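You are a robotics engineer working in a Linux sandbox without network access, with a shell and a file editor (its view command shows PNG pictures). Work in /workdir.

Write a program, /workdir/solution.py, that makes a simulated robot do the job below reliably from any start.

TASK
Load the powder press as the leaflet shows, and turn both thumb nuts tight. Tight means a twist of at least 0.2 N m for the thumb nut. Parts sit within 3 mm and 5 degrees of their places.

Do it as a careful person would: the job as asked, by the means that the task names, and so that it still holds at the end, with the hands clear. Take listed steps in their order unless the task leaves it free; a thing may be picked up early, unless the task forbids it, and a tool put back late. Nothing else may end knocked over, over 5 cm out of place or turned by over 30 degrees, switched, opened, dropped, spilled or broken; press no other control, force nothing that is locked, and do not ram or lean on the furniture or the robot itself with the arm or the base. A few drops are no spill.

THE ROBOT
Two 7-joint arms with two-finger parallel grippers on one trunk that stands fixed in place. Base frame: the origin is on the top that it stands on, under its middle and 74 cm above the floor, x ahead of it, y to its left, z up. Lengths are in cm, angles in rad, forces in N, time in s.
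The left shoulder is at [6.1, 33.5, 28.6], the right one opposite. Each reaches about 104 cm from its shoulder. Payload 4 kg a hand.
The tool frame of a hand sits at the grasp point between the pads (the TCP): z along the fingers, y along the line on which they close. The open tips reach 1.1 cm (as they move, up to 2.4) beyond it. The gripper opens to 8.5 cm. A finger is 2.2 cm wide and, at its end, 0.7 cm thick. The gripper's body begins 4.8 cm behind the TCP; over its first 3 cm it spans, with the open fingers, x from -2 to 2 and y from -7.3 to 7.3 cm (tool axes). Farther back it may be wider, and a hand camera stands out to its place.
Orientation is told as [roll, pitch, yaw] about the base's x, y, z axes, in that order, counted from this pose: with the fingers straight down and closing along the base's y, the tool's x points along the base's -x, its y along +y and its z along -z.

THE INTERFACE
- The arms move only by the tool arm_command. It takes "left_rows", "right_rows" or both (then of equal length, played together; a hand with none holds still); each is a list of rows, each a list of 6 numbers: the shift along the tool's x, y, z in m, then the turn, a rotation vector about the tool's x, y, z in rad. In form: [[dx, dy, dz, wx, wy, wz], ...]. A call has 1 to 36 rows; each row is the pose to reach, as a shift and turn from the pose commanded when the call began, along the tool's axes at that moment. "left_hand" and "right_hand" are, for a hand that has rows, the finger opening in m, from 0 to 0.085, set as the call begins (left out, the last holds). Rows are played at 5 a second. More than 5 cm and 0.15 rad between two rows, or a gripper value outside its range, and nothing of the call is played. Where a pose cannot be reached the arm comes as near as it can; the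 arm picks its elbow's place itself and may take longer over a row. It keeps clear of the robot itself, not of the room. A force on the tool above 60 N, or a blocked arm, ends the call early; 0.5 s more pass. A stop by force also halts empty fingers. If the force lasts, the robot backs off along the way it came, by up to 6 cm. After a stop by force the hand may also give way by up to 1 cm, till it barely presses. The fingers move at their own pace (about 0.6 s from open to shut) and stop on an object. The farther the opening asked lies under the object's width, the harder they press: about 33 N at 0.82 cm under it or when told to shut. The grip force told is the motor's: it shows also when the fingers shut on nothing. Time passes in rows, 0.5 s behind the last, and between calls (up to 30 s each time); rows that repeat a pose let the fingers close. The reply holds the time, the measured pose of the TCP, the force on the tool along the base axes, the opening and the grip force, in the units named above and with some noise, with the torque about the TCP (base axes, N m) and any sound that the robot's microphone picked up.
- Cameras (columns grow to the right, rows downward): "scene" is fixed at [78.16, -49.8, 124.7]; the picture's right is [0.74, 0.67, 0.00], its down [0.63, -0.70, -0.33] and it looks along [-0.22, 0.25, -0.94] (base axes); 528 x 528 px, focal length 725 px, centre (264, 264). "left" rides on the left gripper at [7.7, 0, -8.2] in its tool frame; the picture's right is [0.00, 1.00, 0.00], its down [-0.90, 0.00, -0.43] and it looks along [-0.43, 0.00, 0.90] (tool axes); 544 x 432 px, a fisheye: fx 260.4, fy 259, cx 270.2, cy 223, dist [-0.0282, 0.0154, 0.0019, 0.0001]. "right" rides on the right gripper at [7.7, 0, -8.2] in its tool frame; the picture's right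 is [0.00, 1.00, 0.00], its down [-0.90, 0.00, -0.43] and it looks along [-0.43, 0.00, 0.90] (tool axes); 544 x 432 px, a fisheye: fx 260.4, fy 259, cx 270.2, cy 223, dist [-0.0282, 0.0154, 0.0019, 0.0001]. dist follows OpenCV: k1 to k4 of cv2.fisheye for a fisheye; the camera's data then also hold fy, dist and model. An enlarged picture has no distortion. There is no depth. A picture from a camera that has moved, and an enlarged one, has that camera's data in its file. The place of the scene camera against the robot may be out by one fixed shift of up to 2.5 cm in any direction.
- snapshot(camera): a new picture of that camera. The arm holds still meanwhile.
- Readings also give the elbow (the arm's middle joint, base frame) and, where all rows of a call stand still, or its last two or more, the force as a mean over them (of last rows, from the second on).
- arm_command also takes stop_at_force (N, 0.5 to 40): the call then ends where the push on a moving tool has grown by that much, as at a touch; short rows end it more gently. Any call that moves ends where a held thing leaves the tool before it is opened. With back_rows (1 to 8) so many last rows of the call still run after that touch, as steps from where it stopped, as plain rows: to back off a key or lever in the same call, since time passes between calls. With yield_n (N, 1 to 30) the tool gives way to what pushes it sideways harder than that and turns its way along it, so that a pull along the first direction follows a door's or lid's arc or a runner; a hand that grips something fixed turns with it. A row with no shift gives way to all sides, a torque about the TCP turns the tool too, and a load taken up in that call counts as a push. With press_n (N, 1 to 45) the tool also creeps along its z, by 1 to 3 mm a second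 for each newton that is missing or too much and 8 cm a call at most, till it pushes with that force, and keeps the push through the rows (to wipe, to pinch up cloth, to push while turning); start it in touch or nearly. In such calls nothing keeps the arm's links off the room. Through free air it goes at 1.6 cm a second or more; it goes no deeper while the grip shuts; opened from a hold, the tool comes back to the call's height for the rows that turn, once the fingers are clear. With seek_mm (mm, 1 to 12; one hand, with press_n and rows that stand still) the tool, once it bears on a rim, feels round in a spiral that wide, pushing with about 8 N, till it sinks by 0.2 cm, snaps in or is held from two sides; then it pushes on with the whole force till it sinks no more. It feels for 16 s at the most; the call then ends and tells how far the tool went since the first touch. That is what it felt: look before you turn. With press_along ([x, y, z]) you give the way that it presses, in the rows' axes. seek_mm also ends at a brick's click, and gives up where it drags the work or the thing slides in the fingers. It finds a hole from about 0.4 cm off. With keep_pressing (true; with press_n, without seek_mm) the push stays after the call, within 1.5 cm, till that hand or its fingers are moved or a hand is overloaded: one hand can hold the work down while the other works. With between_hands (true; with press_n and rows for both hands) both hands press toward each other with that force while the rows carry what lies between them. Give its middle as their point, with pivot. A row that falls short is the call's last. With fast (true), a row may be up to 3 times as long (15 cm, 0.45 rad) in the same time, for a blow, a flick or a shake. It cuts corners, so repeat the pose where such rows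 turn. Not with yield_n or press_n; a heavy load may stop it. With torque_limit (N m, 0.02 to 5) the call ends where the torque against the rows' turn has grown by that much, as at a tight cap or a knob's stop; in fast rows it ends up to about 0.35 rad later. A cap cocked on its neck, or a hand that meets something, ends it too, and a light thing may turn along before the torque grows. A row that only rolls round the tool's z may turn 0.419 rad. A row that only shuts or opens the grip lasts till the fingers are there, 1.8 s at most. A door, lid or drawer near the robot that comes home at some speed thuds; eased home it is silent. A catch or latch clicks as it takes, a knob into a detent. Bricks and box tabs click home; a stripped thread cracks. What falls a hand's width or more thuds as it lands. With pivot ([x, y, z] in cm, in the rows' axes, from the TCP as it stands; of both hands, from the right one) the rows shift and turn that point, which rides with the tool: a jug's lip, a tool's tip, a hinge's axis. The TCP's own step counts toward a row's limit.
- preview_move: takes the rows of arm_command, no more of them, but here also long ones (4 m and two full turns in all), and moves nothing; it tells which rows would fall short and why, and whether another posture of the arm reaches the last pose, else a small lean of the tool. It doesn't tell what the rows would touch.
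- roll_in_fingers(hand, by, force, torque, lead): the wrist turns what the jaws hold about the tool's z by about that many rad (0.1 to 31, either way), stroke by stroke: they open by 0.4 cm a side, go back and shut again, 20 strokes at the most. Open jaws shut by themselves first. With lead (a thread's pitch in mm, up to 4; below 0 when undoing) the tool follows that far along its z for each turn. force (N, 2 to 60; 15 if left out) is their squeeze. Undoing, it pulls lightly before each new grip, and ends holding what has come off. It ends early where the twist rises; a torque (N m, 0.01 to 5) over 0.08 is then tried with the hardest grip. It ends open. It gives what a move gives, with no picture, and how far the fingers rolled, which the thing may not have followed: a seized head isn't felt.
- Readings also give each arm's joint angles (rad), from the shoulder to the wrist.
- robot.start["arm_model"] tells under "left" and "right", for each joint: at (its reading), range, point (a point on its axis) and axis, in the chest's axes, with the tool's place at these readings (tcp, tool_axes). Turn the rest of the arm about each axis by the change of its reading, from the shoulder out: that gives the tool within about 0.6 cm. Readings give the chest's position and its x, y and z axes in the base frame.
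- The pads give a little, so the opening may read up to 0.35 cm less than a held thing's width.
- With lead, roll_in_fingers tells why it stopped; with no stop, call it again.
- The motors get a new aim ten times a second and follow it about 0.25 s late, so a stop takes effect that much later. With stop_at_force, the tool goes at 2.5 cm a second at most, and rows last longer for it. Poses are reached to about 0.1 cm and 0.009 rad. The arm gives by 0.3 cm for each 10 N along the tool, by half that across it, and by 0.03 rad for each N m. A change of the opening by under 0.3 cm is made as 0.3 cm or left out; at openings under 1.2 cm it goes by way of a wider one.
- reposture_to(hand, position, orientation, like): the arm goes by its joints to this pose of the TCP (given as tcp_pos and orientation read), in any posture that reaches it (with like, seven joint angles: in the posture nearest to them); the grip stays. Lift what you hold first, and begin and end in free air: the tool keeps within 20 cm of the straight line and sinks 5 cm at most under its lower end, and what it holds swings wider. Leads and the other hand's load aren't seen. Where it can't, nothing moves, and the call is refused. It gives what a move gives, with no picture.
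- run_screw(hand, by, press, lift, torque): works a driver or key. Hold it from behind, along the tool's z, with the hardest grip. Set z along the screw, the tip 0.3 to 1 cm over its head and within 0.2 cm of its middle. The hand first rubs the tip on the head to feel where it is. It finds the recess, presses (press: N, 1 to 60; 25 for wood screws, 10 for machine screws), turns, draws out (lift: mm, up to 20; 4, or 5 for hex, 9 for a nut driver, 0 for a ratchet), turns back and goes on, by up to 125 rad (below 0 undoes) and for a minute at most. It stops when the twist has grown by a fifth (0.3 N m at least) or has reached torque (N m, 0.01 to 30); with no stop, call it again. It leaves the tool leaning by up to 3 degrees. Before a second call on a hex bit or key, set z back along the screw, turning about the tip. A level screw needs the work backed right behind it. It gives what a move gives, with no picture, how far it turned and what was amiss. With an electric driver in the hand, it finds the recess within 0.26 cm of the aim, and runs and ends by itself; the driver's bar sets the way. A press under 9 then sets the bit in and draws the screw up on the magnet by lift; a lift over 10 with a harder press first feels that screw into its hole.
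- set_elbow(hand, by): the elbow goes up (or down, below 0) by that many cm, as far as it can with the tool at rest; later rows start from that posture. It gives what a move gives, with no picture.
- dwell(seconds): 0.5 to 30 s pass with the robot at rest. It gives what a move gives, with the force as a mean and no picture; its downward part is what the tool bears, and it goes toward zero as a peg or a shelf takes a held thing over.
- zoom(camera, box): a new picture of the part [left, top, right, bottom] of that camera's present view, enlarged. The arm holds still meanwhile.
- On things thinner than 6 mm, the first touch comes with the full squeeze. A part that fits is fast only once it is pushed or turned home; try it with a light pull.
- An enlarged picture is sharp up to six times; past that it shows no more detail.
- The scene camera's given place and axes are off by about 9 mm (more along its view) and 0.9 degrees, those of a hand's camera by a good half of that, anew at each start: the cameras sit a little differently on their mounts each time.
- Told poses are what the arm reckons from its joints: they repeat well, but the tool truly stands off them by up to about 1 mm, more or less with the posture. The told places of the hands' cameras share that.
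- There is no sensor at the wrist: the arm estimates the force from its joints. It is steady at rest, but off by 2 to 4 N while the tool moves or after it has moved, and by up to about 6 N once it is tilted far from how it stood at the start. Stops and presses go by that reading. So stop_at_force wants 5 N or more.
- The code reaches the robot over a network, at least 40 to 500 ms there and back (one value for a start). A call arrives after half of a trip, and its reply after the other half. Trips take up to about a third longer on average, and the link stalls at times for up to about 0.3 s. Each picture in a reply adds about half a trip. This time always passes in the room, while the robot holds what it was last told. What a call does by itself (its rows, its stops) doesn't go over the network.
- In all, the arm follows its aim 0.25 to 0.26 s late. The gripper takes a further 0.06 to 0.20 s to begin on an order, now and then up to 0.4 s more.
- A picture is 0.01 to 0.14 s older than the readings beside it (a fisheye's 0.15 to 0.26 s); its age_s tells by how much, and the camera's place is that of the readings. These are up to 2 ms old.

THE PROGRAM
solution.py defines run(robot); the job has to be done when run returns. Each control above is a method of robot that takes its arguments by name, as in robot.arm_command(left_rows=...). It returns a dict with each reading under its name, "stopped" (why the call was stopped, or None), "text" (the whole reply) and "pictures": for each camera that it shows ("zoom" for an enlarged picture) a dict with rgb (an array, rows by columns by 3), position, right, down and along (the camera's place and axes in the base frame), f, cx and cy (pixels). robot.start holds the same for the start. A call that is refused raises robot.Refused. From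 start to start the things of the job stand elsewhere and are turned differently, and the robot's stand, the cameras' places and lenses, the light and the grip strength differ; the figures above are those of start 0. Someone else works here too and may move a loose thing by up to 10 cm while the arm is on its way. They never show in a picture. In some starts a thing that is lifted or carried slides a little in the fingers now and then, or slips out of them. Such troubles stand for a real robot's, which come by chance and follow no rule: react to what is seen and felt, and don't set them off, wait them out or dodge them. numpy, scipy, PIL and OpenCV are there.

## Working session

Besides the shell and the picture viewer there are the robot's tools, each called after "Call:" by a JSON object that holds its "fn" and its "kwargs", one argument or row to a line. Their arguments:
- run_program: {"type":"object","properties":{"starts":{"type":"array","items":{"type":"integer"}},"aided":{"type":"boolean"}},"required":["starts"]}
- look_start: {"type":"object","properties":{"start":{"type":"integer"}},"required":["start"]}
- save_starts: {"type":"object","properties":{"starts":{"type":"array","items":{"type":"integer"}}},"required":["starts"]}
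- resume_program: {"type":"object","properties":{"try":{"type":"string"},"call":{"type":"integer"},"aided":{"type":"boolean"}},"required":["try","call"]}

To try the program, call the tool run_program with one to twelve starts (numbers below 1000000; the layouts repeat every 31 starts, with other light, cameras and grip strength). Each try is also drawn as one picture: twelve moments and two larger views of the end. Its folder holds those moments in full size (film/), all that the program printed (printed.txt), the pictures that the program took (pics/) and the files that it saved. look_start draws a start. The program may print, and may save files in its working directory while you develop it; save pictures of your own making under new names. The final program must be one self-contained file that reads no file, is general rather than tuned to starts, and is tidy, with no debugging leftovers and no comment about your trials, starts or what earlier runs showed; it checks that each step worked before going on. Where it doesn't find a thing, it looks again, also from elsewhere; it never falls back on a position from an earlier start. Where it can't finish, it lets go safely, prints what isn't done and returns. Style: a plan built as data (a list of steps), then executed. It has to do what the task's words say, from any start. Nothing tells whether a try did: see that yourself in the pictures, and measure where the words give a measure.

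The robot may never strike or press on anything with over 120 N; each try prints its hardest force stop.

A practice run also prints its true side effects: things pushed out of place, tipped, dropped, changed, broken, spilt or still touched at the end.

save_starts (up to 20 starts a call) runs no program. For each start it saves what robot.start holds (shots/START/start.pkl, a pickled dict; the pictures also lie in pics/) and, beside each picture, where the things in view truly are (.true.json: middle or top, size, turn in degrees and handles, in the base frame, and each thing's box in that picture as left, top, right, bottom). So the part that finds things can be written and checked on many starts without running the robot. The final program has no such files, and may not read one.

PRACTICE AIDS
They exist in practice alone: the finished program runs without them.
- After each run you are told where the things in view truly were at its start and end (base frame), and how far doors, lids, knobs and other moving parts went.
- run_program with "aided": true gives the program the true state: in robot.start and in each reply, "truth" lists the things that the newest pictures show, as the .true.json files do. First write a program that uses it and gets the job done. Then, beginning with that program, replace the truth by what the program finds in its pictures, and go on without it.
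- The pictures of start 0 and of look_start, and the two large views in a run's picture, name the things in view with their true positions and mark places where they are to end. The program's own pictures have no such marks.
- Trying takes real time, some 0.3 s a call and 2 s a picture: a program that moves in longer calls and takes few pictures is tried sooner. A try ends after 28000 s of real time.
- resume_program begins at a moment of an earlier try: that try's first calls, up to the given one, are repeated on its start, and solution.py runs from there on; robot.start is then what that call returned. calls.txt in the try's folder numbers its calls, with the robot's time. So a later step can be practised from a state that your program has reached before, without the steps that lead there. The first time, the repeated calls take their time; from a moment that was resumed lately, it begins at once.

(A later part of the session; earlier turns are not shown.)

```bash
cd /workdir && cat src/d_plan.py src/e_job.py src/z_log.py
```

```text
# ---------------------------------------------------------------- planning grips and ways

APPROACH = 4.0
SQUARE = 0.2  # a part that is more askew in the hand is set down and gripped anew


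def hand_cloud(opening):
    """Balls (x, y, z, radius) that cover the hand, in the tool frame."""
    balls = [(0, 0, z, r) for z, r in ((-9, 4.2), (-13, 4.5), (-17, 4.5), (-23, 5.5), (-30, 6))] + [(8.2, 0, -9.5, 3), (5, 0, -10, 3)]
    for rise in (0, 0.5, 1, 1.7, 2.4, 3.1, 3.8, 4.6, 5.5, 6.5, 7.5, 8.5, 9.5, 11):
        outer = min(opening / 2 + np.interp(rise, [0, 1.7, 4.6, 9.2], [0.75, 1.3, 3.1, 4.8]), 7.4)
        half = np.interp(rise, [0, 1.7, 4.6, 6], [1.1, 1.35, 1.4, 2.0])
        across = np.linspace(opening / 2, outer, 2 + int(rise / 1.5))
        balls += [(x, side * y, tip_reach(opening) - rise, 0.3 * (rise > 2))
                  for x in np.linspace(-half, half, 5) for y in across for side in (1, -1)]
    return np.array(balls)


def part_cloud(shape, pose):
    points = pose(np.vstack(shape.edges)[::2, :3])
    return np.c_[points, np.zeros(len(points))]


def clearance(poses, cloud, obstacles):
    """How far the cloud stays from the obstacles at all these poses."""
    points = np.array([pose(cloud[:, :3]) for pose in poses])
    return min((thing.distance(points) - cloud[:, 3]).min() for thing in obstacles)


def keep_out(thing):
    """The room that a roughly located part may take up."""
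    shape = thing.shape
    solid = Block((-6.5, -1.7, 0), (6.5, 1.7, 3.9)) if shape is BRIDGE else Tube(shape.radius + 0.4, 0, shape.height + 1.2)
    return Thing(Shape("room", [solid]), Pose(thing.middle * [1, 1, 0], turn(thing.pose.heading * Z)))


def leaflet_room(frame):
    """The leaflet leans back behind the board."""
    return Thing(Shape("leaflet", [Block((-31, 0, 0), (31, 20, 32))]), frame @ Pose([0, 13.0, 0], turn(-0.56 * X)))


@dataclass
class Grip:
    cost: float
    tool: Pose
    opening: float


def grips(part):
    """Ways to grip the part. One that is askew costs more, as the part must then be set down and gripped anew."""
    shape, axis = part.shape, part.pose.axis
    sideways = np.cross(unit((part.middle - SHOULDER) * [1, 1, 0]), Z)
    leans = [swing(Z, axis) * share for share in (1, 0.5)] + [sideways * lean for lean in (0, 0.07, -0.07, 0.15, -0.15, 0.3, -0.3, 0.45, -0.45)]
    gripped = part.pose(circle(1.1, 2.0)[:, :3] if shape is PLUNGER else np.vstack(shape.edges)[:, :3])
    for lean in leans:
        if shape is BRIDGE:
            heading = Pose(R=turn(-lean) @ part.pose.R).heading
            yaws = [yaw for yaw in (wrap(heading, PI), wrap(heading + PI, PI)) if abs(yaw - PI) < 2.8]
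        else:
            yaws = PI + np.arange(-20, 21) * PI / 24
        for yaw in yaws:
            R = hand_axes(yaw, lean)
            skew, askew = abs(R[:, 1] @ axis), angle(-R[:, 2], axis)
            if np.linalg.norm(lean) > 0.5 or (skew > 0.1 and shape is not BRIDGE):
                continue
            width = np.ptp(gripped @ R[:, 1])
            cost = 3 * (askew > SQUARE - 0.03) + 2 * askew + 3 * skew * (shape is not BRIDGE) + 0.5 * np.linalg.norm(lean) + 0.12 * abs(yaw - PI)
            for higher, gap, along in itertools.product((0, 0.15, 0.3, 0.5), (1.2, 0.7), (0, 1.2, -1.2, 2.4, -2.4) if shape is BRIDGE else (0,)):
                level = shape.grip_level + higher
                if level < shape.height - 0.34:
                    tips = part.pose(level * Z) if skew <= 0.1 else part.middle + (0.65 - higher / 2) * R[:, 2]
                    tool = Pose(tips + along * part.pose.R[:, 0] - tip_reach(width) * R[:, 2], R)
                    if reachable(tool) and reachable(drawn_back(tool)):
                        yield Grip(cost + 2 * higher + 0.8 * (1.2 - gap) + 0.8 * abs(along), tool, width + gap)


def choose_grip(part, obstacles, failed=()):
    """The cheapest grip with room for the hand, unlike the grips that failed."""
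    best = None
    for grip in sorted(grips(part), key=lambda grip: grip.cost):
        if best and grip.cost >= best.cost:
            break
        way = [grip.tool.moved(-back * grip.tool.axis) for back in (0, 2, 4, 7)]
        shut = hand_cloud(part.shape.width + 0.3)
        room = min(clearance(way, hand_cloud(grip.opening), obstacles), clearance(way[:1], shut, obstacles))
        if room > 0.1 and (part.shape is not PLUNGER or clearance(way[:1], shut, [part]) > 0.08):
            grip.cost += 2 * max(0.4 - room, 0) + sum(np.linalg.norm(turn_of(grip.tool.R @ R.T)) < 0.3 for R in failed)
            best = min(best or grip, grip, key=lambda grip: grip.cost)
    if not best:
        raise Trouble("there is no room for the fingers")
    return best


def levelled(tool, part, heading=None):
    """The tool's axes with which the held part lies level, and along that heading if one is given."""
    spin = turn(swing(part.axis, Z))
    if heading is not None:
        spin = turn(wrap(heading - Pose(R=spin @ part.R).heading, 0, PI) * Z) @ spin
    return spin @ tool.R


def choose_rest(shape, tool, grasp, opening, frame, obstacles):
    """The tool's pose with which the held part lies on a free place of the board, as level as the hand allows."""
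    part = tool @ grasp
    load, hand = part_cloud(shape, grasp), hand_cloud(opening + 0.8)
    places = frame([(x, y, BOARD_TOP) for x in np.arange(-24, 24.1, 2) for y in np.arange(-15, 6.1, 2)])
    places = [place for place in places if 28 < np.linalg.norm((place - SHOULDER)[:2]) < 66]
    yaw, lean = yaw_and_lean(levelled(tool, part))
    for margin, share in itertools.product((2.0, 0.7), (1, 0.75, 0.5, 0.25, 0)):
        options = []
        for spin in np.array([0, 1, -1, 2, -2, 3, -3, 4, -4]) * PI / 4:
            R = hand_axes(yaw + spin, turn(spin * Z) @ lean * share)
            lowest = (load[:, :3] @ R[2]).min()
            if np.linalg.norm(lean) * share < 0.55 and abs(yaw + spin - PI) < 2.7 and (hand[:, :3] @ R[2] - hand[:, 3]).min() > lowest + 0.1:
                offset = np.r_[(R @ grasp.p)[:2], lowest]
                options += [(np.linalg.norm(place - part.p) + 4 * abs(spin), Pose(place - offset, R)) for place in places]
        for _, pose in sorted(options, key=lambda option: option[0]):
            on_board = (np.abs(frame.local(pose(load[:, :3]))[:, :2] + [0, 4]) < [27.5, 13.5]).all()
            if (on_board and reachable(pose) and reachable(drawn_back(pose))
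                    and clearance([pose], load, obstacles) > margin and clearance([pose], hand, obstacles) > 0.6):
                return pose
    raise Trouble("there is no free place on the board")


# ---------------------------------------------------------------- the job

ATTEMPTS = 7
HOVER = 0.4
TOUCH = 6.0


@dataclass(eq=False)
class Seat:
    """Where a part belongs, in the bed's frame."""
    shape: Shape
    z: float  # of its underside once it is seated
    rim: float  # the height at which it enters its seat
    x: float = 0.0
    guide: Shape = None  # the seated part that centres it
    ledge: float = 0.0  # the height at which the fingertips would land
    run: float = 0.0  # how far it has to be screwed down from where it first rests
    yaw: float = PI - 0.5  # of the hand, so that no stud hides the seat


class Job:
    def __init__(self, robot):
        self.robot = robot
        self.arm = Arm(robot, "right")
        self.camera = Camera(robot, self.arm)
        self.bed = self.frame = None  # the bed has some play in its brackets; the frame is that of the board
        self.seated = {}  # seat -> the part's pose in the bed's frame
        self.loose = []  # the room that the loose parts take up
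        self.board_tint = np.zeros(3)
        self.held = self.grasp = None  # the shape in the hand, and its pose in the tool frame

    # ------------------------------------------------------------ what is known

    def press(self, without=None):
        return [self.bed] + [Thing(seat.shape, self.bed.pose @ pose) for seat, pose in self.seated.items() if seat is not without]

    def obstacles(self):
        return self.press() + self.loose + [Thing(FITTINGS, self.frame), leaflet_room(self.frame)]

    def surroundings(self):
        return self.obstacles() + [Thing(GROUND, self.frame)]

    def place(self, seat):
        """The pose that the part is to take."""
        guides = [pose.p * [1, 1, 0] for other, pose in self.seated.items() if other.shape is seat.guide]
        return self.bed.pose @ Pose(sum(guides) + np.array([seat.x, 0, seat.z]))

    def sits(self, part, seat):
        offset = self.bed.pose.local(part.pose.p) - [seat.x, 0, seat.z]
        return (np.linalg.norm(offset[:2]) < 0.28 and -0.25 < offset[2] < seat.run + 0.2
                and angle(part.pose.axis, Z) < (0.2 if seat.shape is NUT else 0.075))

    # ------------------------------------------------------------ looking

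    def survey(self, poses):
        overviews = []
        for pose in poses:
            self.arm.travel(pose, opening=OPEN)
            overviews.append(Overview(self.camera.wide()))
        self.board_tint = np.median([overview.board for overview in overviews], axis=0)
        return overviews

    def coloured(self, thing, views):
        face = thing.pose(thing.shape.face[None, :, :3])
        colours = np.array([np.median(view.sample(view.project(face))[0], axis=0) for view in views])
        misfit = np.linalg.norm((tint(colours) - self.board_tint - thing.shape.colour)[:, :2], axis=1)
        glare = thing.shape is NUT and colours[:, 1].max() > np.log(250)
        return glare or misfit.min() < 0.13 + 0.5 * np.hypot(*thing.shape.colour[:2])

    def measure(self, guess):
        """Looks at a place from two sides; returns the thing if it is there."""
        target, views = guess.middle, []
        shift = min(0, self.bed.pose.p[1] + 8 - target[1])
        for sideways in sorted((shift - 5, shift + 5), key=lambda y: abs(target[1] + y - self.arm.pose.p[1])):
            self.arm.travel(viewpoint(target, sideways), opening=OPEN)
            views.append(self.camera.close(guess.span, 4.2))
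        thing, quality = locate(leanings(guess), views, 2.5, self.press())
        note("measure", guess.shape.name, thing.pose.p, angle(thing.pose.axis, Z), quality, self.coloured(thing, views), thing.pose)
        if quality > 0.45 and thing.middle[2] > 0.2 and self.coloured(thing, views):
            return thing
        return None

    def find(self, shape):
        """Finds a loose part, looking again from elsewhere if need be."""
        for poses in SURVEYS:
            overviews = self.survey(poses)
            spots = {kind: spot(overviews, kind, self.press()) for kind in PARTS}
            loose = [thing for kind in PARTS for _, thing in
                     spots[kind][:1 + (kind is NUT) - sum(seat.shape is kind for seat in self.seated)]]
            for _, guess in spots[shape][:3]:
                part = self.measure(guess)
                if part and all(np.linalg.norm(part.middle - other.middle) > 1 for other in self.press() if other.shape is shape):
                    self.loose = [keep_out(thing) for thing in loose if np.linalg.norm((thing.middle - part.middle)[:2]) > 2.2]
                    return part
        raise Trouble("it is nowhere to be seen")

    def follow_bed(self, blockers):
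        """Measures the bed anew from where the hand is, so that errors of the arm's posture drop out."""
        view = self.camera.close(self.bed.span, 1.8)
        blockers = self.press()[1:] + blockers
        bed = refine(self.bed, [view], (8, 5, 3, 2, 2), blockers, np.array([1, 1, 0.004, 1e-4, 1e-4, 0.01]))
        quality = agreement(bed, [view], blockers)
        note("bed", bed.pose.p - self.bed.pose.p, bed.pose.heading, quality)
        if quality > 0.45:
            self.bed = bed

    def feel(self):
        """Measures how the part lies in the hand, and returns it."""
        if self.arm.opening < self.held.width - 0.6:
            raise Trouble("it slipped out of the fingers")
        guess = Thing(self.held, self.arm.pose @ self.grasp)
        view = self.camera.close(guess.span, self.held.radius + 1.3)
        ray = unit(guess.middle - view.camera.p)
        guesses = [Thing(self.held, guess.pose.moved(ray * depth, view.tool.R[:, 1] * pitch))
                   for depth in (0, 0.5, -0.5) for pitch in (0, 0.2, -0.2)]
        part, quality = plainest(guess, guesses, [view], 1.0, self.press())
        before, self.grasp = self.grasp, view.tool.inverse() @ part.pose
        note("feel", self.held.name, self.grasp.p, self.grasp.axis, self.grasp.p - before.p, quality, self.arm.opening, part.pose)
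        if quality < 0.4:
            self.grasp = before
            raise Trouble("it cannot be made out in the hand")
        return part

    # ------------------------------------------------------------ handling

    def pick(self, part, failed):
        shape, arm = part.shape, self.arm
        grip = choose_grip(part, self.surroundings(), failed)
        failed.append(grip.tool.R)
        note("grip", shape.name, grip.tool.p, yaw_and_lean(grip.tool.R), grip.opening, grip.cost)
        arm.travel(grip.tool.moved(-APPROACH * grip.tool.axis), opening=grip.opening)
        view = self.camera.close(part.span, shape.radius + 1.3)
        seen = refine(part, [view], (10, 6, 4, 3), self.press(), np.array([1, 1, 0.003, 1e-4, 1e-4, 0.1]), part.pose)
        quality = agreement(seen, [view], self.press())
        note("last look", seen.pose.p - part.pose.p, quality)
        if quality < 0.4 or np.linalg.norm(seen.middle - part.middle) > 0.3:
            raise Trouble("it is no longer where it was")
        arm.go(grip.tool.moved(seen.middle - part.middle), step=0.45, stop_at_force=8)
        arm.grip(0)
        self.held, self.grasp = shape, arm.pose.inverse() @ seen.pose
        self.grasp.p[1] -= self.grasp(shape.height / 2 * Z)[1]
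        self.feel()
        arm.go(arm.pose.moved(2.2 * Z), step=1.0)
        failed.pop()
        self.feel()

    def held_squarely(self):
        return angle(self.grasp.axis, -Z) < SQUARE and (self.held is BRIDGE or abs(self.grasp.p[0]) < 0.6)

    def carry(self, goal):
        """Carries the held part to the goal, no higher than it has to."""
        here, obstacles = self.arm.pose, self.surroundings()
        cloud = np.r_[hand_cloud(self.arm.opening), part_cloud(self.held, self.grasp)]
        gates = [[]] + [[self.frame([x, y, 0])] for y in (-8, 7) for x in (0, -9, 9)]
        start = here
        for z in np.arange(max(here.p[2], goal.p[2] + 0.3), TRAVEL_Z + 4, 0.7):
            start = here.at_height(z) if reachable(here.at_height(z)) else start
            for gate in gates:
                goals = [start, *[Pose(point, goal.R).at_height(z) for point in gate], goal.at_height(z)]
                way = [pose for pose in self.arm.path(goals, 1.0) if pose.p[2] > start.p[2] - 1e-6]
                if all(reachable(pose, 1.0) for pose in way) and clearance(way, cloud, obstacles) > 0.6:
                    note("carry", z, gate)
                    self.arm.go(*goals, step=2.0)
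                    return self.arm.go(goal, step=1.0)
        raise Trouble("there is no clear way")

    def lower(self, z):
        """Lowers the held part till it touches, or its underside is at that height. Returns the height reached."""
        tool = self.arm.pose
        stopped = self.arm.move(tool.moved((z - (tool @ self.grasp).p[2]) * Z), step=0.15, stop_at_force=TOUCH)
        note("lower", z, (self.arm.pose @ self.grasp).p, stopped, self.arm.read("contact_force"))
        if self.arm.opening < self.held.width - 0.6:
            raise Trouble("it slipped out of the fingers")
        return (self.arm.pose @ self.grasp).p[2]

    def let_go(self):
        self.arm.grip(self.arm.opening + 0.8)
        self.held = None
        self.arm.go(self.arm.pose.moved(-APPROACH * self.arm.pose.axis), step=1.0)

    def set_down(self):
        """Sets the held part down on a free place, and returns it as it should lie there."""
        rest = choose_rest(self.held, self.arm.pose, self.grasp, self.arm.opening, self.frame, self.obstacles())
        note("rest", rest.p, yaw_and_lean(rest.R))
        self.carry(rest.moved(1.0 * Z))
        self.lower((rest @ self.grasp).p[2] - 0.6)
        self.let_go()

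    def aim(self, seat, tool):
        """The tool's pose, turned little from the one given, with which the held part hovers over its seat."""
        place = self.place(seat)
        R = levelled(tool, tool @ self.grasp, place.heading if self.held is BRIDGE else None)
        return Pose(place.at_height(seat.rim + HOVER).p - R @ self.grasp.p, R)

    def line_up(self, seat):
        for _ in range(4):
            self.follow_bed([self.feel()])
            tool = self.arm.pose
            goal = self.aim(seat, tool)
            off = np.abs(Thing(self.held, goal @ self.grasp).span - Thing(self.held, tool @ self.grasp).span)[:, :2].max()
            note("line up", goal.p - tool.p, off)
            if not self.held_squarely():
                raise Trouble("it has turned in the fingers")
            self.arm.go(goal, step=0.5)
            if off < 0.15:
                return
        raise Trouble("it does not line up with its seat")

    def insert(self, seat):
        self.carry(self.aim(seat, Pose(R=hand_axes(seat.yaw))))
        for attempt in range(3):
            self.line_up(seat)
            tips = self.grasp.local(hand_cloud(self.arm.opening)[:, :3])[:, 2].min()
            depth = max(seat.z + seat.run, seat.ledge - tips)
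            enough = depth + np.clip((seat.rim - depth) / 2, 0.15, 0.3)
            height = self.lower(depth - 0.3)
            if height > enough and attempt:
                self.arm.play([np.zeros(6)] * 4, press_n=8, seek_mm=3)
                note("seek", self.arm.reply["stopped"], (self.arm.pose @ self.grasp).p)
                height = (self.arm.pose @ self.grasp).p[2]
            if height < enough:
                return
            self.arm.go(self.arm.pose.moved((seat.rim + HOVER - height) * Z), step=0.5)
        raise Trouble("it does not go into its seat")

    def inspect(self, seat, above=0.0):
        """Looks at the seat from where the hand is; returns the part if it is there."""
        self.follow_bed([Thing(seat.shape, self.place(seat).moved(above * Z))])
        guess = Thing(seat.shape, self.place(seat).moved(above * Z))
        view = self.camera.close(guess.span, seat.shape.radius + 1.3)
        others = [Thing(seat.shape, guess.pose.moved(z * Z)) for z in (0.4, 0.8)]
        part, quality = plainest(guess, others, [view], 0.8, self.press(without=seat))
        note("inspect", seat.shape.name, self.bed.pose.local(part.pose.p), part.pose.axis, quality, self.coloured(part, [view]), part.pose)
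        return part if quality > 0.45 and self.coloured(part, [view]) else None

    def recover(self):
        """Empties the hand safely."""
        if self.held and self.arm.opening > self.held.width - 0.6:
            try:
                self.arm.move(self.arm.pose.moved(Z), step=0.5)
                self.set_down()
            except Trouble:
                self.arm.move(self.arm.pose.at_height(2.5), step=0.4, stop_at_force=TOUCH)
                self.arm.grip(self.arm.opening + 0.8)
        self.held = None
        self.arm.move(drawn_back(self.arm.pose.moved(-3 * self.arm.pose.axis)), step=1.0)

    # ------------------------------------------------------------ the steps

    def make_room(self):
        left = Arm(self.robot, "left")
        left.go(left.pose.at_height(41), Pose([52, 18, 42], left.pose.R))
        self.arm.reposture()

    def find_press(self):
        for poses in SURVEYS:
            for _, guess in spot(self.survey(poses), BED)[:2]:
                views = []
                for x, y, z, yaw in CALIBRATION_VIEWS:
                    self.arm.travel(Pose(guess.pose.p * [1, 1, 0] + [x, y, z], hand_axes(yaw)))
                    views.append(self.camera.close(np.r_[guess.span, guess.pose([[x, 0, STUD_TOP] for x in (-STUD_X, STUD_X)])], 2.4))
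                bed, error = calibrate(Thing(BED, guess.pose.at_height(0)), views)
                note("calibrated", bed.pose.p, turn_of(bed.pose.R), error.p, turn_of(error.R), np.array([agreement(bed, [v]) for v in views]))
                if agreement(bed, views) > 0.55:
                    self.bed, self.frame, self.camera.error = bed, bed.pose, error
                    return
        raise Trouble("the press is nowhere to be seen")

    def load(self, seat):
        failed, brought, reason = [], False, None
        for _ in range(ATTEMPTS):
            try:
                part = (brought and self.measure(Thing(seat.shape, self.place(seat)))) or self.find(seat.shape)
                if not self.sits(part, seat):
                    self.pick(part, failed)
                    if not self.held_squarely():
                        self.set_down()
                        continue
                    brought = True
                    self.insert(seat)
                    self.let_go()
                    part = self.inspect(seat, seat.run)
                if part and self.sits(part, seat):
                    self.seated[seat] = self.bed.pose.inverse() @ part.pose
                    return
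                reason = "it does not sit in its place"
            except (Trouble, self.robot.Refused) as trouble:
                reason = trouble
                self.recover()
            note("trouble", seat.shape.name, reason)
        raise Trouble(reason)

    def twist(self):
        """Turns the nut on with the hardest grip, till the twist is ample or the fingers have long been slipping.
        Returns the twist that the nut bears, as a mean, since single readings wander."""
        def torque_after(spin):
            self.arm.play([[0, 0, 0, 0, 0, spin]])
            return self.arm.read("ft_torque")[2]

        idle = np.mean([torque_after(spin) for spin in [0.14] * 6 + [-0.14] * 6])
        self.arm.grip(0)
        readings = []
        while len(readings) < 26 and (len(readings) < 6 or np.mean(readings[-6:]) < 0.42):
            readings.append(torque_after(0.05) - idle)
        note("twist", idle, np.array(readings))
        return np.mean(readings[-max(6, len(readings) // 2):])

    def tighten(self, seat):
        arm, free = self.arm, NUT.width + 1.0
        reason = None
        for _ in range(3):
            nut = self.bed.pose @ self.seated[seat]
            tool = Pose(self.place(seat).at_height(nut.p[2] + NUT.grip_level + tip_reach(NUT.width)).p, hand_axes(seat.yaw))
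            arm.travel(tool.moved(APPROACH * Z), opening=free)
            arm.go(tool, step=0.45, stop_at_force=8)
            for _ in range(4):
                stopped = arm.call("roll_in_fingers", hand="right", by=31, force=20, torque=0.3, lead=1.25)
                note("roll", stopped, arm.reply["fingers rolled"], arm.pose.p, yaw_and_lean(arm.pose.R))
                if stopped:
                    break
            arm.go(Pose(arm.pose.p, tool.R), opening=free)
            twist = self.twist()
            self.let_go()
            part = self.inspect(seat)
            if not part:
                raise Trouble("the nut is not on its stud")
            self.seated[seat] = self.bed.pose.inverse() @ part.pose
            note("tight", twist, self.seated[seat].p)
            if twist > 0.22 and self.seated[seat].p[2] < seat.z + 0.2:
                return
            reason = f"the nut stands {self.seated[seat].p[2] - seat.z:.1f} cm high and bears {twist:.2f} N m"
        raise Trouble(reason)

    def withdraw(self):
        self.arm.travel(Pose(self.bed.pose([0, -12, 24]), hand_axes(PI)), opening=OPEN)


NEAR_NUT = Seat(NUT, z=8.2, rim=STUD_TOP, x=-STUD_X, run=0.77)
FAR_NUT = Seat(NUT, z=8.2, rim=STUD_TOP, x=STUD_X, run=0.77)

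PLAN_STEPS = [
    ("make room to work", Job.make_room),
    ("find the press", Job.find_press),
    ("put the pan into the recess", Job.load, Seat(PAN, z=2.3, rim=BED_TOP, ledge=BED_TOP)),
    ("put the ring over the pan", Job.load, Seat(RING, z=BED_TOP, rim=3.3, guide=PAN)),
    ("put the tile into the ring", Job.load, Seat(TILE, z=3.3, rim=4.6, guide=RING, ledge=4.6)),
    ("put the plunger on the tile", Job.load, Seat(PLUNGER, z=4.5, rim=4.6, guide=RING)),
    ("put the bridge over the studs", Job.load, Seat(BRIDGE, z=SHOULDER_TOP, rim=STUD_TOP, yaw=PI)),
    ("put the first nut on its stud", Job.load, NEAR_NUT),
    ("turn the first nut tight", Job.tighten, NEAR_NUT),
    ("put the second nut on its stud", Job.load, FAR_NUT),
    ("turn the second nut tight", Job.tighten, FAR_NUT),
    ("take the hand clear", Job.withdraw),
]


def run(robot):
    job = Job(robot)
    for index, (title, action, *arguments) in enumerate(PLAN_STEPS):
        note("step", title)
        try:
            action(job, *arguments)
        except (Trouble, robot.Refused) as trouble:
            job.recover()
            print(f"Could not {title}: {trouble}.")
            print("Not done: " + "; ".join(step[0] for step in PLAN_STEPS[index:]) + ".")
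            return
    print("The press is loaded and both nuts are tight.")


import pickle as _pk, traceback as _tb
np.set_printoptions(precision=3,suppress=True,linewidth=200)
class _Log:
    def __init__(s, robot):
        s._r=robot; s.start=robot.start; s.Refused=robot.Refused; s.log=[('start',{},s._slim(robot.start))]; s.clock=0; s.n=0; s.lines=[]
    def _slim(s,o):
        o=dict(o)
        if o.get('pictures'):
            o['pictures']={c:{k:(cv2.imencode('.png',v)[1] if k=='rgb' else v) for k,v in p.items()} for c,p in o['pictures'].items()}
        return o
    def __getattr__(s,n):
        def f(**k):
            o=getattr(s._r,n)(**k); s.log.append((n,k,s._slim(o))); s.clock=o.get('clock',s.clock); s.n+=1; return o
        return f
_R=None
def note(*a):
    if _R is None: return
    a=tuple(str(x) if isinstance(x,Exception) else (x.p,x.R) if isinstance(x,Pose) else x for x in a)
    _R.log.append(('note',a,None))
    t=f'{_R.n:4d} {_R.clock:6.1f} '+' '.join(f'{x:.3f}' if isinstance(x,(float,np.floating)) else x[:70] if isinstance(x,str) else str(x) for x in a if not (isinstance(x,tuple) and np.ndim(x[-1])==2))
    _R.lines.append(t)
    if a[0] in('trouble','seek','tight'): print(t[:200])
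_run=run
def run(robot):
    global _R
    _R=_Log(robot)
    try: _run(_R)
    except Exception: _tb.print_exc(); print(_tb.format_exc()[-1500:])
    finally:
        _pk.dump(_R.log,open('log.pkl','wb')); open('notes.txt','w').write('\n'.join(_R.lines)+'\n')
```

Call:
{"fn": "run_program", "kwargs": {
  "starts": [0,25,2,5,6,10],
  "aided": true
}}

```text
start 0: the program ran to its end; ended at 863 s after 406 calls; force stops 0; side effects: none; picture: runs/012_start0/film.png
truly, at the start (base frame, cm): blush powder pan middle [36.5, -12.6, 1.3], turned -87.0 degrees; guide ring middle [39.5, -23.3, 1.8], turned 8.0 degrees; pressing tile middle [27.7, -12.3, 1.4], turned -18.0 degrees; plunger middle [52.0, -35.7, 1.2], turned -30.0 degrees; press bridge middle [50.5, -25.7, 2.4], turned 0.0 degrees; thumb nut middle [74.8, -22.7, 1.6], turned 73.0 degrees; thumb nut middle [72.1, -16.8, 1.6], turned 118.0 degrees; press leaflet middle [50.0, 13.1, 13.3], turned 7.0 degrees; press bed middle [50.5, -14.2, 5.1], turned 0.0 degrees; brown work board middle [50.5, -18.2, 0.9], turned 0.0 degrees
truly, at the end (base frame, cm): blush powder pan middle [50.5, -14.2, 2.8], turned -116.0 degrees; guide ring middle [50.6, -14.2, 3.6], turned 4.0 degrees; pressing tile middle [50.6, -14.2, 3.9], turned -47.0 degrees; plunger middle [50.6, -14.1, 5.7], turned -60.0 degrees; press bridge middle [50.5, -14.2, 7.6], turned -1.0 degrees; thumb nut middle [55.1, -14.2, 8.9], turned 29.0 degrees; thumb nut middle [45.9, -14.2, 8.9], turned 75.0 degrees; brown work board middle [50.5, -18.2, 0.9], turned 0.0 degrees; press bed middle [50.5, -14.2, 5.1], turned 0.0 degrees; press leaflet middle [50.0, 13.1, 13.3], turned 7.0 degrees
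  91  123.0 trouble ring it is no longer where it was
 334  600.3 tight 0.223 [-4.608 -0.056  8.2  ]
 405  860.2 tight 0.445 [ 4.471 -0.039  8.2  ]
The press is loaded and both nuts are tight.

start 25: the program ran to its end; ended at 987 s after 471 calls; force stops 0; side effects: none; picture: runs/012_start25/film.png
truly, at the start (base frame, cm): blush powder pan middle [37.1, -24.4, 1.3], turned -6.0 degrees; guide ring middle [44.4, -24.7, 1.8], turned -118.0 degrees; pressing tile middle [24.3, -23.1, 1.4], turned -114.0 degrees; plunger middle [66.5, -26.0, 2.0], turned -23.0 degrees; press bridge middle [56.3, -26.6, 2.0], turned 117.0 degrees; thumb nut middle [82.6, -12.8, 0.8], turned -1.0 degrees; thumb nut middle [75.1, -22.1, 1.6], turned 170.0 degrees; press leaflet middle [51.9, 11.3, 13.3], turned 1.0 degrees; press bed middle [50.5, -14.2, 5.1], turned 0.0 degrees; brown work board middle [50.5, -18.2, 0.9], turned 0.0 degrees
truly, at the end (base frame, cm): blush powder pan middle [50.5, -14.3, 2.8], turned -36.0 degrees; guide ring middle [50.6, -14.3, 3.6], turned -147.0 degrees; pressing tile middle [50.5, -14.3, 3.9], turned -167.0 degrees; plunger middle [50.6, -14.3, 5.7], turned -53.0 degrees; press bridge middle [50.6, -14.2, 7.6], turned 0.0 degrees; thumb nut middle [55.1, -14.3, 8.9], turned -46.0 degrees; thumb nut middle [45.9, -14.2, 8.9], turned 96.0 degrees; brown work board middle [50.5, -18.2, 0.9], turned 0.0 degrees; press bed middle [50.5, -14.2, 5.1], turned 0.0 degrees; press leaflet middle [51.9, 11.3, 13.3], turned 1.0 degrees
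 282  392.1 trouble nut it is no longer where it was
 370  670.7 tight 0.309 [-4.597 -0.06   8.2  ]
 470  984.0 tight 0.426 [ 4.596 -0.055  8.2  ]
The press is loaded and both nuts are tight.

start 2: the program ran to its end; ended at 1000 s after 515 calls; force stops 0; side effects: none; picture: runs/012_start2/film.png
truly, at the start (base frame, cm): blush powder pan middle [36.2, -25.0, 1.3], turned 57.0 degrees; guide ring middle [36.8, -17.3, 1.8], turned -23.0 degrees; pressing tile middle [21.2, -20.5, 1.0], turned 139.0 degrees; plunger middle [82.3, -22.5, 1.2], turned -68.0 degrees; press bridge middle [56.9, -21.9, 1.4], turned -175.0 degrees; thumb nut middle [53.3, -34.6, 0.8], turned 180.0 degrees; thumb nut middle [68.8, -20.6, 1.6], turned 172.0 degrees; press leaflet middle [49.6, 12.6, 13.3], turned -12.0 degrees; press bed middle [50.5, -14.2, 5.1], turned 0.0 degrees; brown work board middle [50.5, -18.2, 0.9], turned 0.0 degrees
truly, at the end (base frame, cm): blush powder pan middle [50.5, -14.2, 2.8], turned 27.0 degrees; guide ring middle [50.6, -14.2, 3.6], turned -53.0 degrees; pressing tile middle [50.6, -14.2, 3.9], turned 111.0 degrees; plunger middle [50.6, -14.2, 5.7], turned -97.0 degrees; press bridge middle [50.5, -14.3, 7.6], turned 179.0 degrees; thumb nut middle [45.9, -14.2, 8.9], turned -147.0 degrees; thumb nut middle [55.1, -14.3, 8.9], turned 130.0 degrees; brown work board middle [50.5, -18.2, 0.9], turned 0.0 degrees; press bed middle [50.5, -14.3, 5.1], turned 0.0 degrees; press leaflet middle [49.6, 12.6, 13.3], turned -12.0 degrees
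 378  667.1 tight 0.212 [-4.623 -0.067  8.2  ]
 426  721.8 tight 0.255 [-4.628 -0.066  8.2  ]
 514  995.0 tight 0.246 [ 4.578 -0.066  8.2  ]
The press is loaded and both nuts are tight.

start 5: the program ran to its end; ended at 435 s after 274 calls; force stops 0; side effects: none; picture: runs/012_start5/film.png
truly, at the start (base frame, cm): blush powder pan middle [39.1, -16.7, 1.3], turned -30.0 degrees; guide ring middle [35.4, -23.9, 1.8], turned 83.0 degrees; pressing tile middle [24.3, -11.3, 1.4], turned 71.0 degrees; plunger middle [49.6, -5.0, 2.0], turned -179.0 degrees; press bridge middle [55.7, -25.6, 2.2], turned -177.0 degrees; thumb nut middle [49.6, -34.6, 0.8], turned 96.0 degrees; thumb nut middle [73.0, -21.6, 1.6], turned -104.0 degrees; press leaflet middle [51.2, 10.3, 13.3], turned -1.0 degrees; press bed middle [50.5, -14.2, 5.1], turned 0.0 degrees; brown work board middle [50.5, -18.2, 0.9], turned 0.0 degrees
truly, at the end (base frame, cm): blush powder pan middle [50.8, -18.5, 3.2], turned 52.0 degrees; guide ring middle [49.9, -22.2, 1.8], turned -71.0 degrees; pressing tile middle [49.8, -22.0, 2.6], turned -80.0 degrees; plunger middle [50.4, -14.1, 3.7], turned 103.0 degrees; press bridge middle [55.7, -25.7, 2.2], turned -175.0 degrees; thumb nut middle [49.6, -34.6, 0.8], turned 96.0 degrees; thumb nut middle [73.0, -21.6, 1.6], turned -104.0 degrees; press bed middle [50.5, -14.2, 5.1], turned 0.0 degrees; brown work board middle [50.5, -18.2, 0.9], turned 0.0 degrees; press leaflet middle [51.2, 10.3, 13.3], turned -1.0 degrees
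 187  280.3 trouble plunger it has turned in the fingers
 237  349.4 trouble plunger it does not sit in its place
 245  367.6 trouble plunger there is no room for the fingers
 252  383.7 trouble plunger there is no room for the fingers
 259  399.8 trouble plunger there is no room for the fingers
 266  416.4 trouble plunger there is no room for the fingers
 273  433.4 trouble plunger there is no room for the fingers
Could not put the plunger on the tile: there is no room for the fingers.
Not done: put the plunger on the tile; put the bridge over the studs; put the first nut on its stud; turn the first nut tight; put the second nut on its stud; turn the second nut tight; take the hand clear.

start 6: the program ran to its end; ended at 1024 s after 526 calls; force stops 0; side effects: none; picture: runs/012_start6/film.png
truly, at the start (base frame, cm): blush powder pan middle [37.0, -10.7, 1.3], turned 0.0 degrees; guide ring middle [35.4, -22.1, 1.8], turned 58.0 degrees; pressing tile middle [17.2, -14.9, 0.6], turned 152.0 degrees; plunger middle [66.8, -28.8, 2.0], turned -75.0 degrees; press bridge middle [50.5, -25.7, 2.4], turned 0.0 degrees; thumb nut middle [47.2, -32.1, 1.6], turned -30.0 degrees; thumb nut middle [73.4, -22.2, 1.6], turned -111.0 degrees; press leaflet middle [51.2, 10.6, 13.3], turned 5.0 degrees; press bed middle [50.5, -14.2, 5.1], turned 0.0 degrees; brown work board middle [50.5, -18.2, 0.9], turned 0.0 degrees
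truly, at the end (base frame, cm): blush powder pan middle [50.6, -14.2, 2.8], turned -23.0 degrees; guide ring middle [50.6, -14.3, 3.6], turned 29.0 degrees; pressing tile middle [50.6, -14.3, 3.9], turned 112.0 degrees; plunger middle [50.6, -14.2, 5.7], turned -105.0 degrees; press bridge middle [50.6, -14.2, 7.6], turned -1.0 degrees; thumb nut middle [45.9, -14.2, 8.9], turned -76.0 degrees; thumb nut middle [55.1, -14.3, 8.9], turned -158.0 degrees; brown work board middle [50.5, -18.2, 0.9], turned 0.0 degrees; press bed middle [50.5, -14.2, 5.1], turned -1.0 degrees; press leaflet middle [51.2, 10.6, 13.3], turned 5.0 degrees
 138  189.5 trouble tile stopped in row 7 (right hand): the held thing left the tool; the comma
 346  464.1 trouble bridge it does not sit in its place
 440  746.9 tight 0.229 [-4.589 -0.073  8.2  ]
 525 1019.9 tight 0.354 [ 4.61 -0.06  8.2 ]
The press is loaded and both nuts are tight.

start 10: the program ran to its end; ended at 981 s after 439 calls; force stops 0; side effects: none; picture: runs/012_start10/film.png
truly, at the start (base frame, cm): blush powder pan middle [37.3, -12.8, 1.3], turned 147.0 degrees; guide ring middle [37.0, -19.2, 1.8], turned 0.0 degrees; pressing tile middle [21.9, -21.7, 1.2], turned -20.0 degrees; plunger middle [46.5, -34.5, 1.2], turned 107.0 degrees; press bridge middle [52.5, -22.6, 1.9], turned 171.0 degrees; thumb nut middle [57.9, -30.8, 1.6], turned 177.0 degrees; thumb nut middle [71.8, -17.4, 1.6], turned -34.0 degrees; press leaflet middle [46.1, 10.5, 13.3], turned 8.0 degrees; press bed middle [50.5, -14.2, 5.1], turned 0.0 degrees; brown work board middle [50.5, -18.2, 0.9], turned 0.0 degrees
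truly, at the end (base frame, cm): blush powder pan middle [50.6, -14.2, 2.8], turned 67.0 degrees; guide ring middle [50.6, -14.3, 3.6], turned -29.0 degrees; pressing tile middle [50.7, -14.2, 3.9], turned -51.0 degrees; plunger middle [50.6, -14.3, 5.7], turned 78.0 degrees; press bridge middle [50.6, -14.2, 7.6], turned 179.0 degrees; thumb nut middle [55.1, -14.3, 8.9], turned 131.0 degrees; thumb nut middle [45.9, -14.2, 8.9], turned -79.0 degrees; brown work board middle [50.5, -18.2, 0.9], turned 0.0 degrees; press bed middle [50.5, -14.3, 5.1], turned 0.0 degrees; press leaflet middle [46.1, 10.5, 13.3], turned 8.0 degrees
 370  710.3 tight 0.373 [-4.612 -0.059  8.2  ]
 438  978.3 tight 0.491 [ 4.642 -0.037  8.2  ]
The press is loaded and both nuts are tight.
```

```bash
cd /workdir && cut -c1-220 runs/012_start5/notes.txt
```

```text
   0    0.0 step make room to work
   2    9.9 step find the press
  32   49.1 calibrated [ 50.418 -14.175   0.   ] [-0.    -0.     0.001] [-0.241 -0.546 -0.073] [0.001 0.008 0.005] [0.89  0.909 0.836 0.911 0.879 0.848 0.864]
  32   49.1 step put the pan into the recess
  47   72.3 measure pan [ 39.025 -16.66    0.781] 0.004 0.821 True
  47   72.3 grip pan [ 39.015 -16.658   3.502] (np.float64(3.141592653589793), array([-0.001, -0.004,  0.   ])) 4.903 0.002
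  51   79.3 last look [0.02  0.012 0.   ] 0.963
  55   85.5 feel pan [-0.082 -0.005  2.686] [ 0.005 -0.008 -1.   ] [-0.041 -0.007 -0.008] 0.946 3.670
  58   88.6 feel pan [-0.084 -0.004  2.683] [ 0.01  -0.008 -1.   ] [-0.003  0.001 -0.003] 0.916 3.670
  58   88.6 carry 9.484 [array([ 50.428, -22.175,   0.003])]
  62   96.0 feel pan [-0.067 -0.008  2.667] [ 0.01  -0.004 -1.   ] [ 0.017 -0.004 -0.016] 0.900 3.670
  63   96.0 bed [ 0.026 -0.014  0.   ] 0.001 0.871
  63   96.0 line up [-0.007  0.005  0.029] 0.016
  65  100.6 lower 2.000 [ 50.503 -14.129   2.341] stopped in row 8 (right hand): the force on the tool changed by as muc [-2.0, 0.2, 0.9]
  69  105.2 bed [-0.002  0.014  0.002] 0.000 0.844
  70  105.2 inspect pan [0.05  0.015 2.3  ] [-0.  0.  1.] 0.963 True
  70  105.2 step put the ring over the pan
  86  127.0 measure ring [ 35.331 -23.886   0.794] 0.003 0.859 True
  86  127.0 grip ring [ 35.339 -23.884   3.474] (np.float64(3.141592653589793), array([-0.001,  0.003,  0.   ])) 6.192 0.001
  90  134.1 last look [ 0.018 -0.004 -0.   ] 0.905
  94  140.5 feel ring [-0.003 -0.014  2.705] [ 0.001  0.    -1.   ] [-0.016 -0.015 -0.026] 0.855 4.970
  97  144.2 feel ring [-0.019 -0.009  2.716] [-0.001  0.    -1.   ] [-0.016  0.005  0.011] 0.859 4.970
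  97  144.2 carry 8.816 [array([ 50.428, -22.175,   0.003])]
 101  152.1 feel ring [-0.026 -0.008  2.722] [-0.001  0.    -1.   ] [-0.007  0.001  0.006] 0.813 4.970
 102  152.1 bed [0.012 0.011 0.002] 0.001 0.895
 102  152.1 line up [0.019 0.043 0.006] 0.039
 104  157.6 lower 2.300 [ 50.554 -14.161   2.584] stopped in row 11 (right hand): the force on the tool changed by as mu [-1.9, -0.1, 1.3]
 108  162.4 bed [ 0.003 -0.014 -0.   ] 0.001 0.885
 109  162.4 inspect ring [ 0.098 -0.006  2.6  ] [-0.001  0.     1.   ] 0.844 True
 109  162.4 step put the tile into the ring
 125  184.4 measure tile [ 24.239 -11.274   0.802] 0.003 0.842 True
 125  184.4 grip tile [ 24.231 -11.28    3.784] (np.float64(3.141592653589793), array([ 0.002, -0.003,  0.   ])) 4.800 0.002
 129  191.3 last look [-0.016  0.002 -0.   ] 0.900
 133  197.7 feel tile [ 0.031 -0.009  2.992] [ 0.001 -0.003 -1.   ] [-0.004 -0.01  -0.035] 0.924 3.600
 136  200.8 feel tile [ 0.012 -0.007  3.015] [ 0.003 -0.003 -1.   ] [-0.019  0.001  0.023] 0.946 3.600
 136  200.8 carry 8.315 [array([ 50.428, -22.175,   0.003])]
 140  209.7 feel tile [ 0.023 -0.006  2.995] [ 0.003 -0.004 -1.   ] [ 0.011  0.001 -0.02 ] 0.928 3.600
 141  209.7 bed [-0.012 -0.012 -0.001] 0.001 0.918
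 141  209.7 line up [-0.04  -0.01   0.037] 0.037
 143  214.4 lower 3.601 [ 50.538 -14.16    3.944] stopped in row 11 (right hand): the force on the tool changed by as mu [-1.5, -1.4, 0.2]
 147  219.2 bed [-0.029  0.014  0.001] 0.001 0.861
 148  219.2 inspect tile [0.144 0.089 3.3  ] [-0.001  0.     1.   ] 0.878 True
 148  219.2 step put the plunger on the tile
 164  241.5 measure plunger [49.505 -4.953  0.754] 0.004 0.825 True
 164  241.5 grip plunger [49.514 -4.941  4.448] (np.float64(3.141592653589793), array([-0.003,  0.002,  0.   ])) 3.398 0.002
 168  249.3 last look [ 0.004 -0.002  0.   ] 0.749
 172  255.4 feel plunger [ 0.057 -0.011  3.58 ] [ 0.017 -0.002 -1.   ] [ 0.057 -0.013 -0.164] 0.900 2.200
 175  259.0 feel plunger [ 0.072 -0.016  3.562] [ 0.017  0.    -1.   ] [ 0.015 -0.004 -0.019] 0.876 2.200
 175  259.0 carry 8.860 []
 179  264.7 feel plunger [ 0.219 -0.01   3.641] [ 0.205  0.027 -0.978] [0.147 0.006 0.079] 0.477 2.200
 180  264.7 bed [ 0.017 -0.013  0.001] 0.001 0.827
 180  264.7 line up [-0.726  0.441 -0.178] 0.361
 181  267.4 rest [ 61.621 -14.617   4.224] (np.float64(2.6364865767921977), array([-0.124, -0.167,  0.   ]))
 181  267.4 carry 9.495 [array([ 50.428, -22.175,   0.003])]
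 184  275.1 lower 0.106 [ 62.512 -15.047   2.179] stopped in row 5 (right hand): the force on the tool changed by as muc [-0.8, -0.9, 1.3]
 187  280.3 trouble plunger it has turned in the fingers
 193  286.7 measure plunger [ 51.007 -14.678   3.3  ] 0.293 0.404 True
 208  308.4 measure plunger [ 51.395 -19.993  -0.309] 0.416 0.320 True
 214  315.8 measure plunger [ 59.946 -13.21    0.819] 0.004 0.815 True
 214  315.8 grip plunger [ 59.958 -13.198   4.512] (np.float64(3.141592653589793), array([-0.003,  0.003,  0.   ])) 3.400 0.002
 218  322.6 last look [ 0.006 -0.019  0.   ] 0.815
 222  328.9 feel plunger [ 0.047 -0.023  3.638] [ 0.012  0.004 -1.   ] [ 0.04  -0.022 -0.1  ] 0.898 2.200
 225  332.6 feel plunger [ 0.042 -0.022  3.647] [ 0.011  0.004 -1.   ] [-0.005  0.001  0.009] 0.876 2.200
 225  332.6 carry 11.047 [array([50.409, -7.175, -0.003])]
 229  340.4 feel plunger [ 0.037 -0.022  3.654] [ 0.01   0.005 -1.   ] [-0.005  0.001  0.007] 0.839 2.200
 230  340.4 bed [ 0.017 -0.019  0.   ] 0.000 0.760
 230  340.4 line up [-0.002  0.023  0.077] 0.020
 232  344.8 lower 4.200 [ 50.618 -14.19    4.243] None [-2.4, -2.0, -0.2]
 236  349.4 bed [-0.01   0.017  0.001] 0.001 0.819
 237  349.4 inspect plunger [ 0.722 -0.475  4.499] [-0.001  0.     1.   ] 0.355 True
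 237  349.4 trouble plunger it does not sit in its place
 244  357.7 measure plunger [ 50.314 -13.975   2.422] 0.079 0.806 True
 245  367.6 trouble plunger there is no room for the fingers
 251  373.0 measure plunger [ 50.348 -13.995   2.43 ] 0.063 0.832 True
 252  383.7 trouble plunger there is no room for the fingers
 258  389.1 measure plunger [ 50.339 -13.996   2.45 ] 0.065 0.818 True
 259  399.8 trouble plunger there is no room for the fingers
 265  405.2 measure plunger [ 50.351 -14.008   2.425] 0.059 0.830 True
 266  416.4 trouble plunger there is no room for the fingers
 272  421.8 measure plunger [ 50.334 -14.007   2.419] 0.060 0.822 True
 273  433.4 trouble plunger there is no room for the fingers
```

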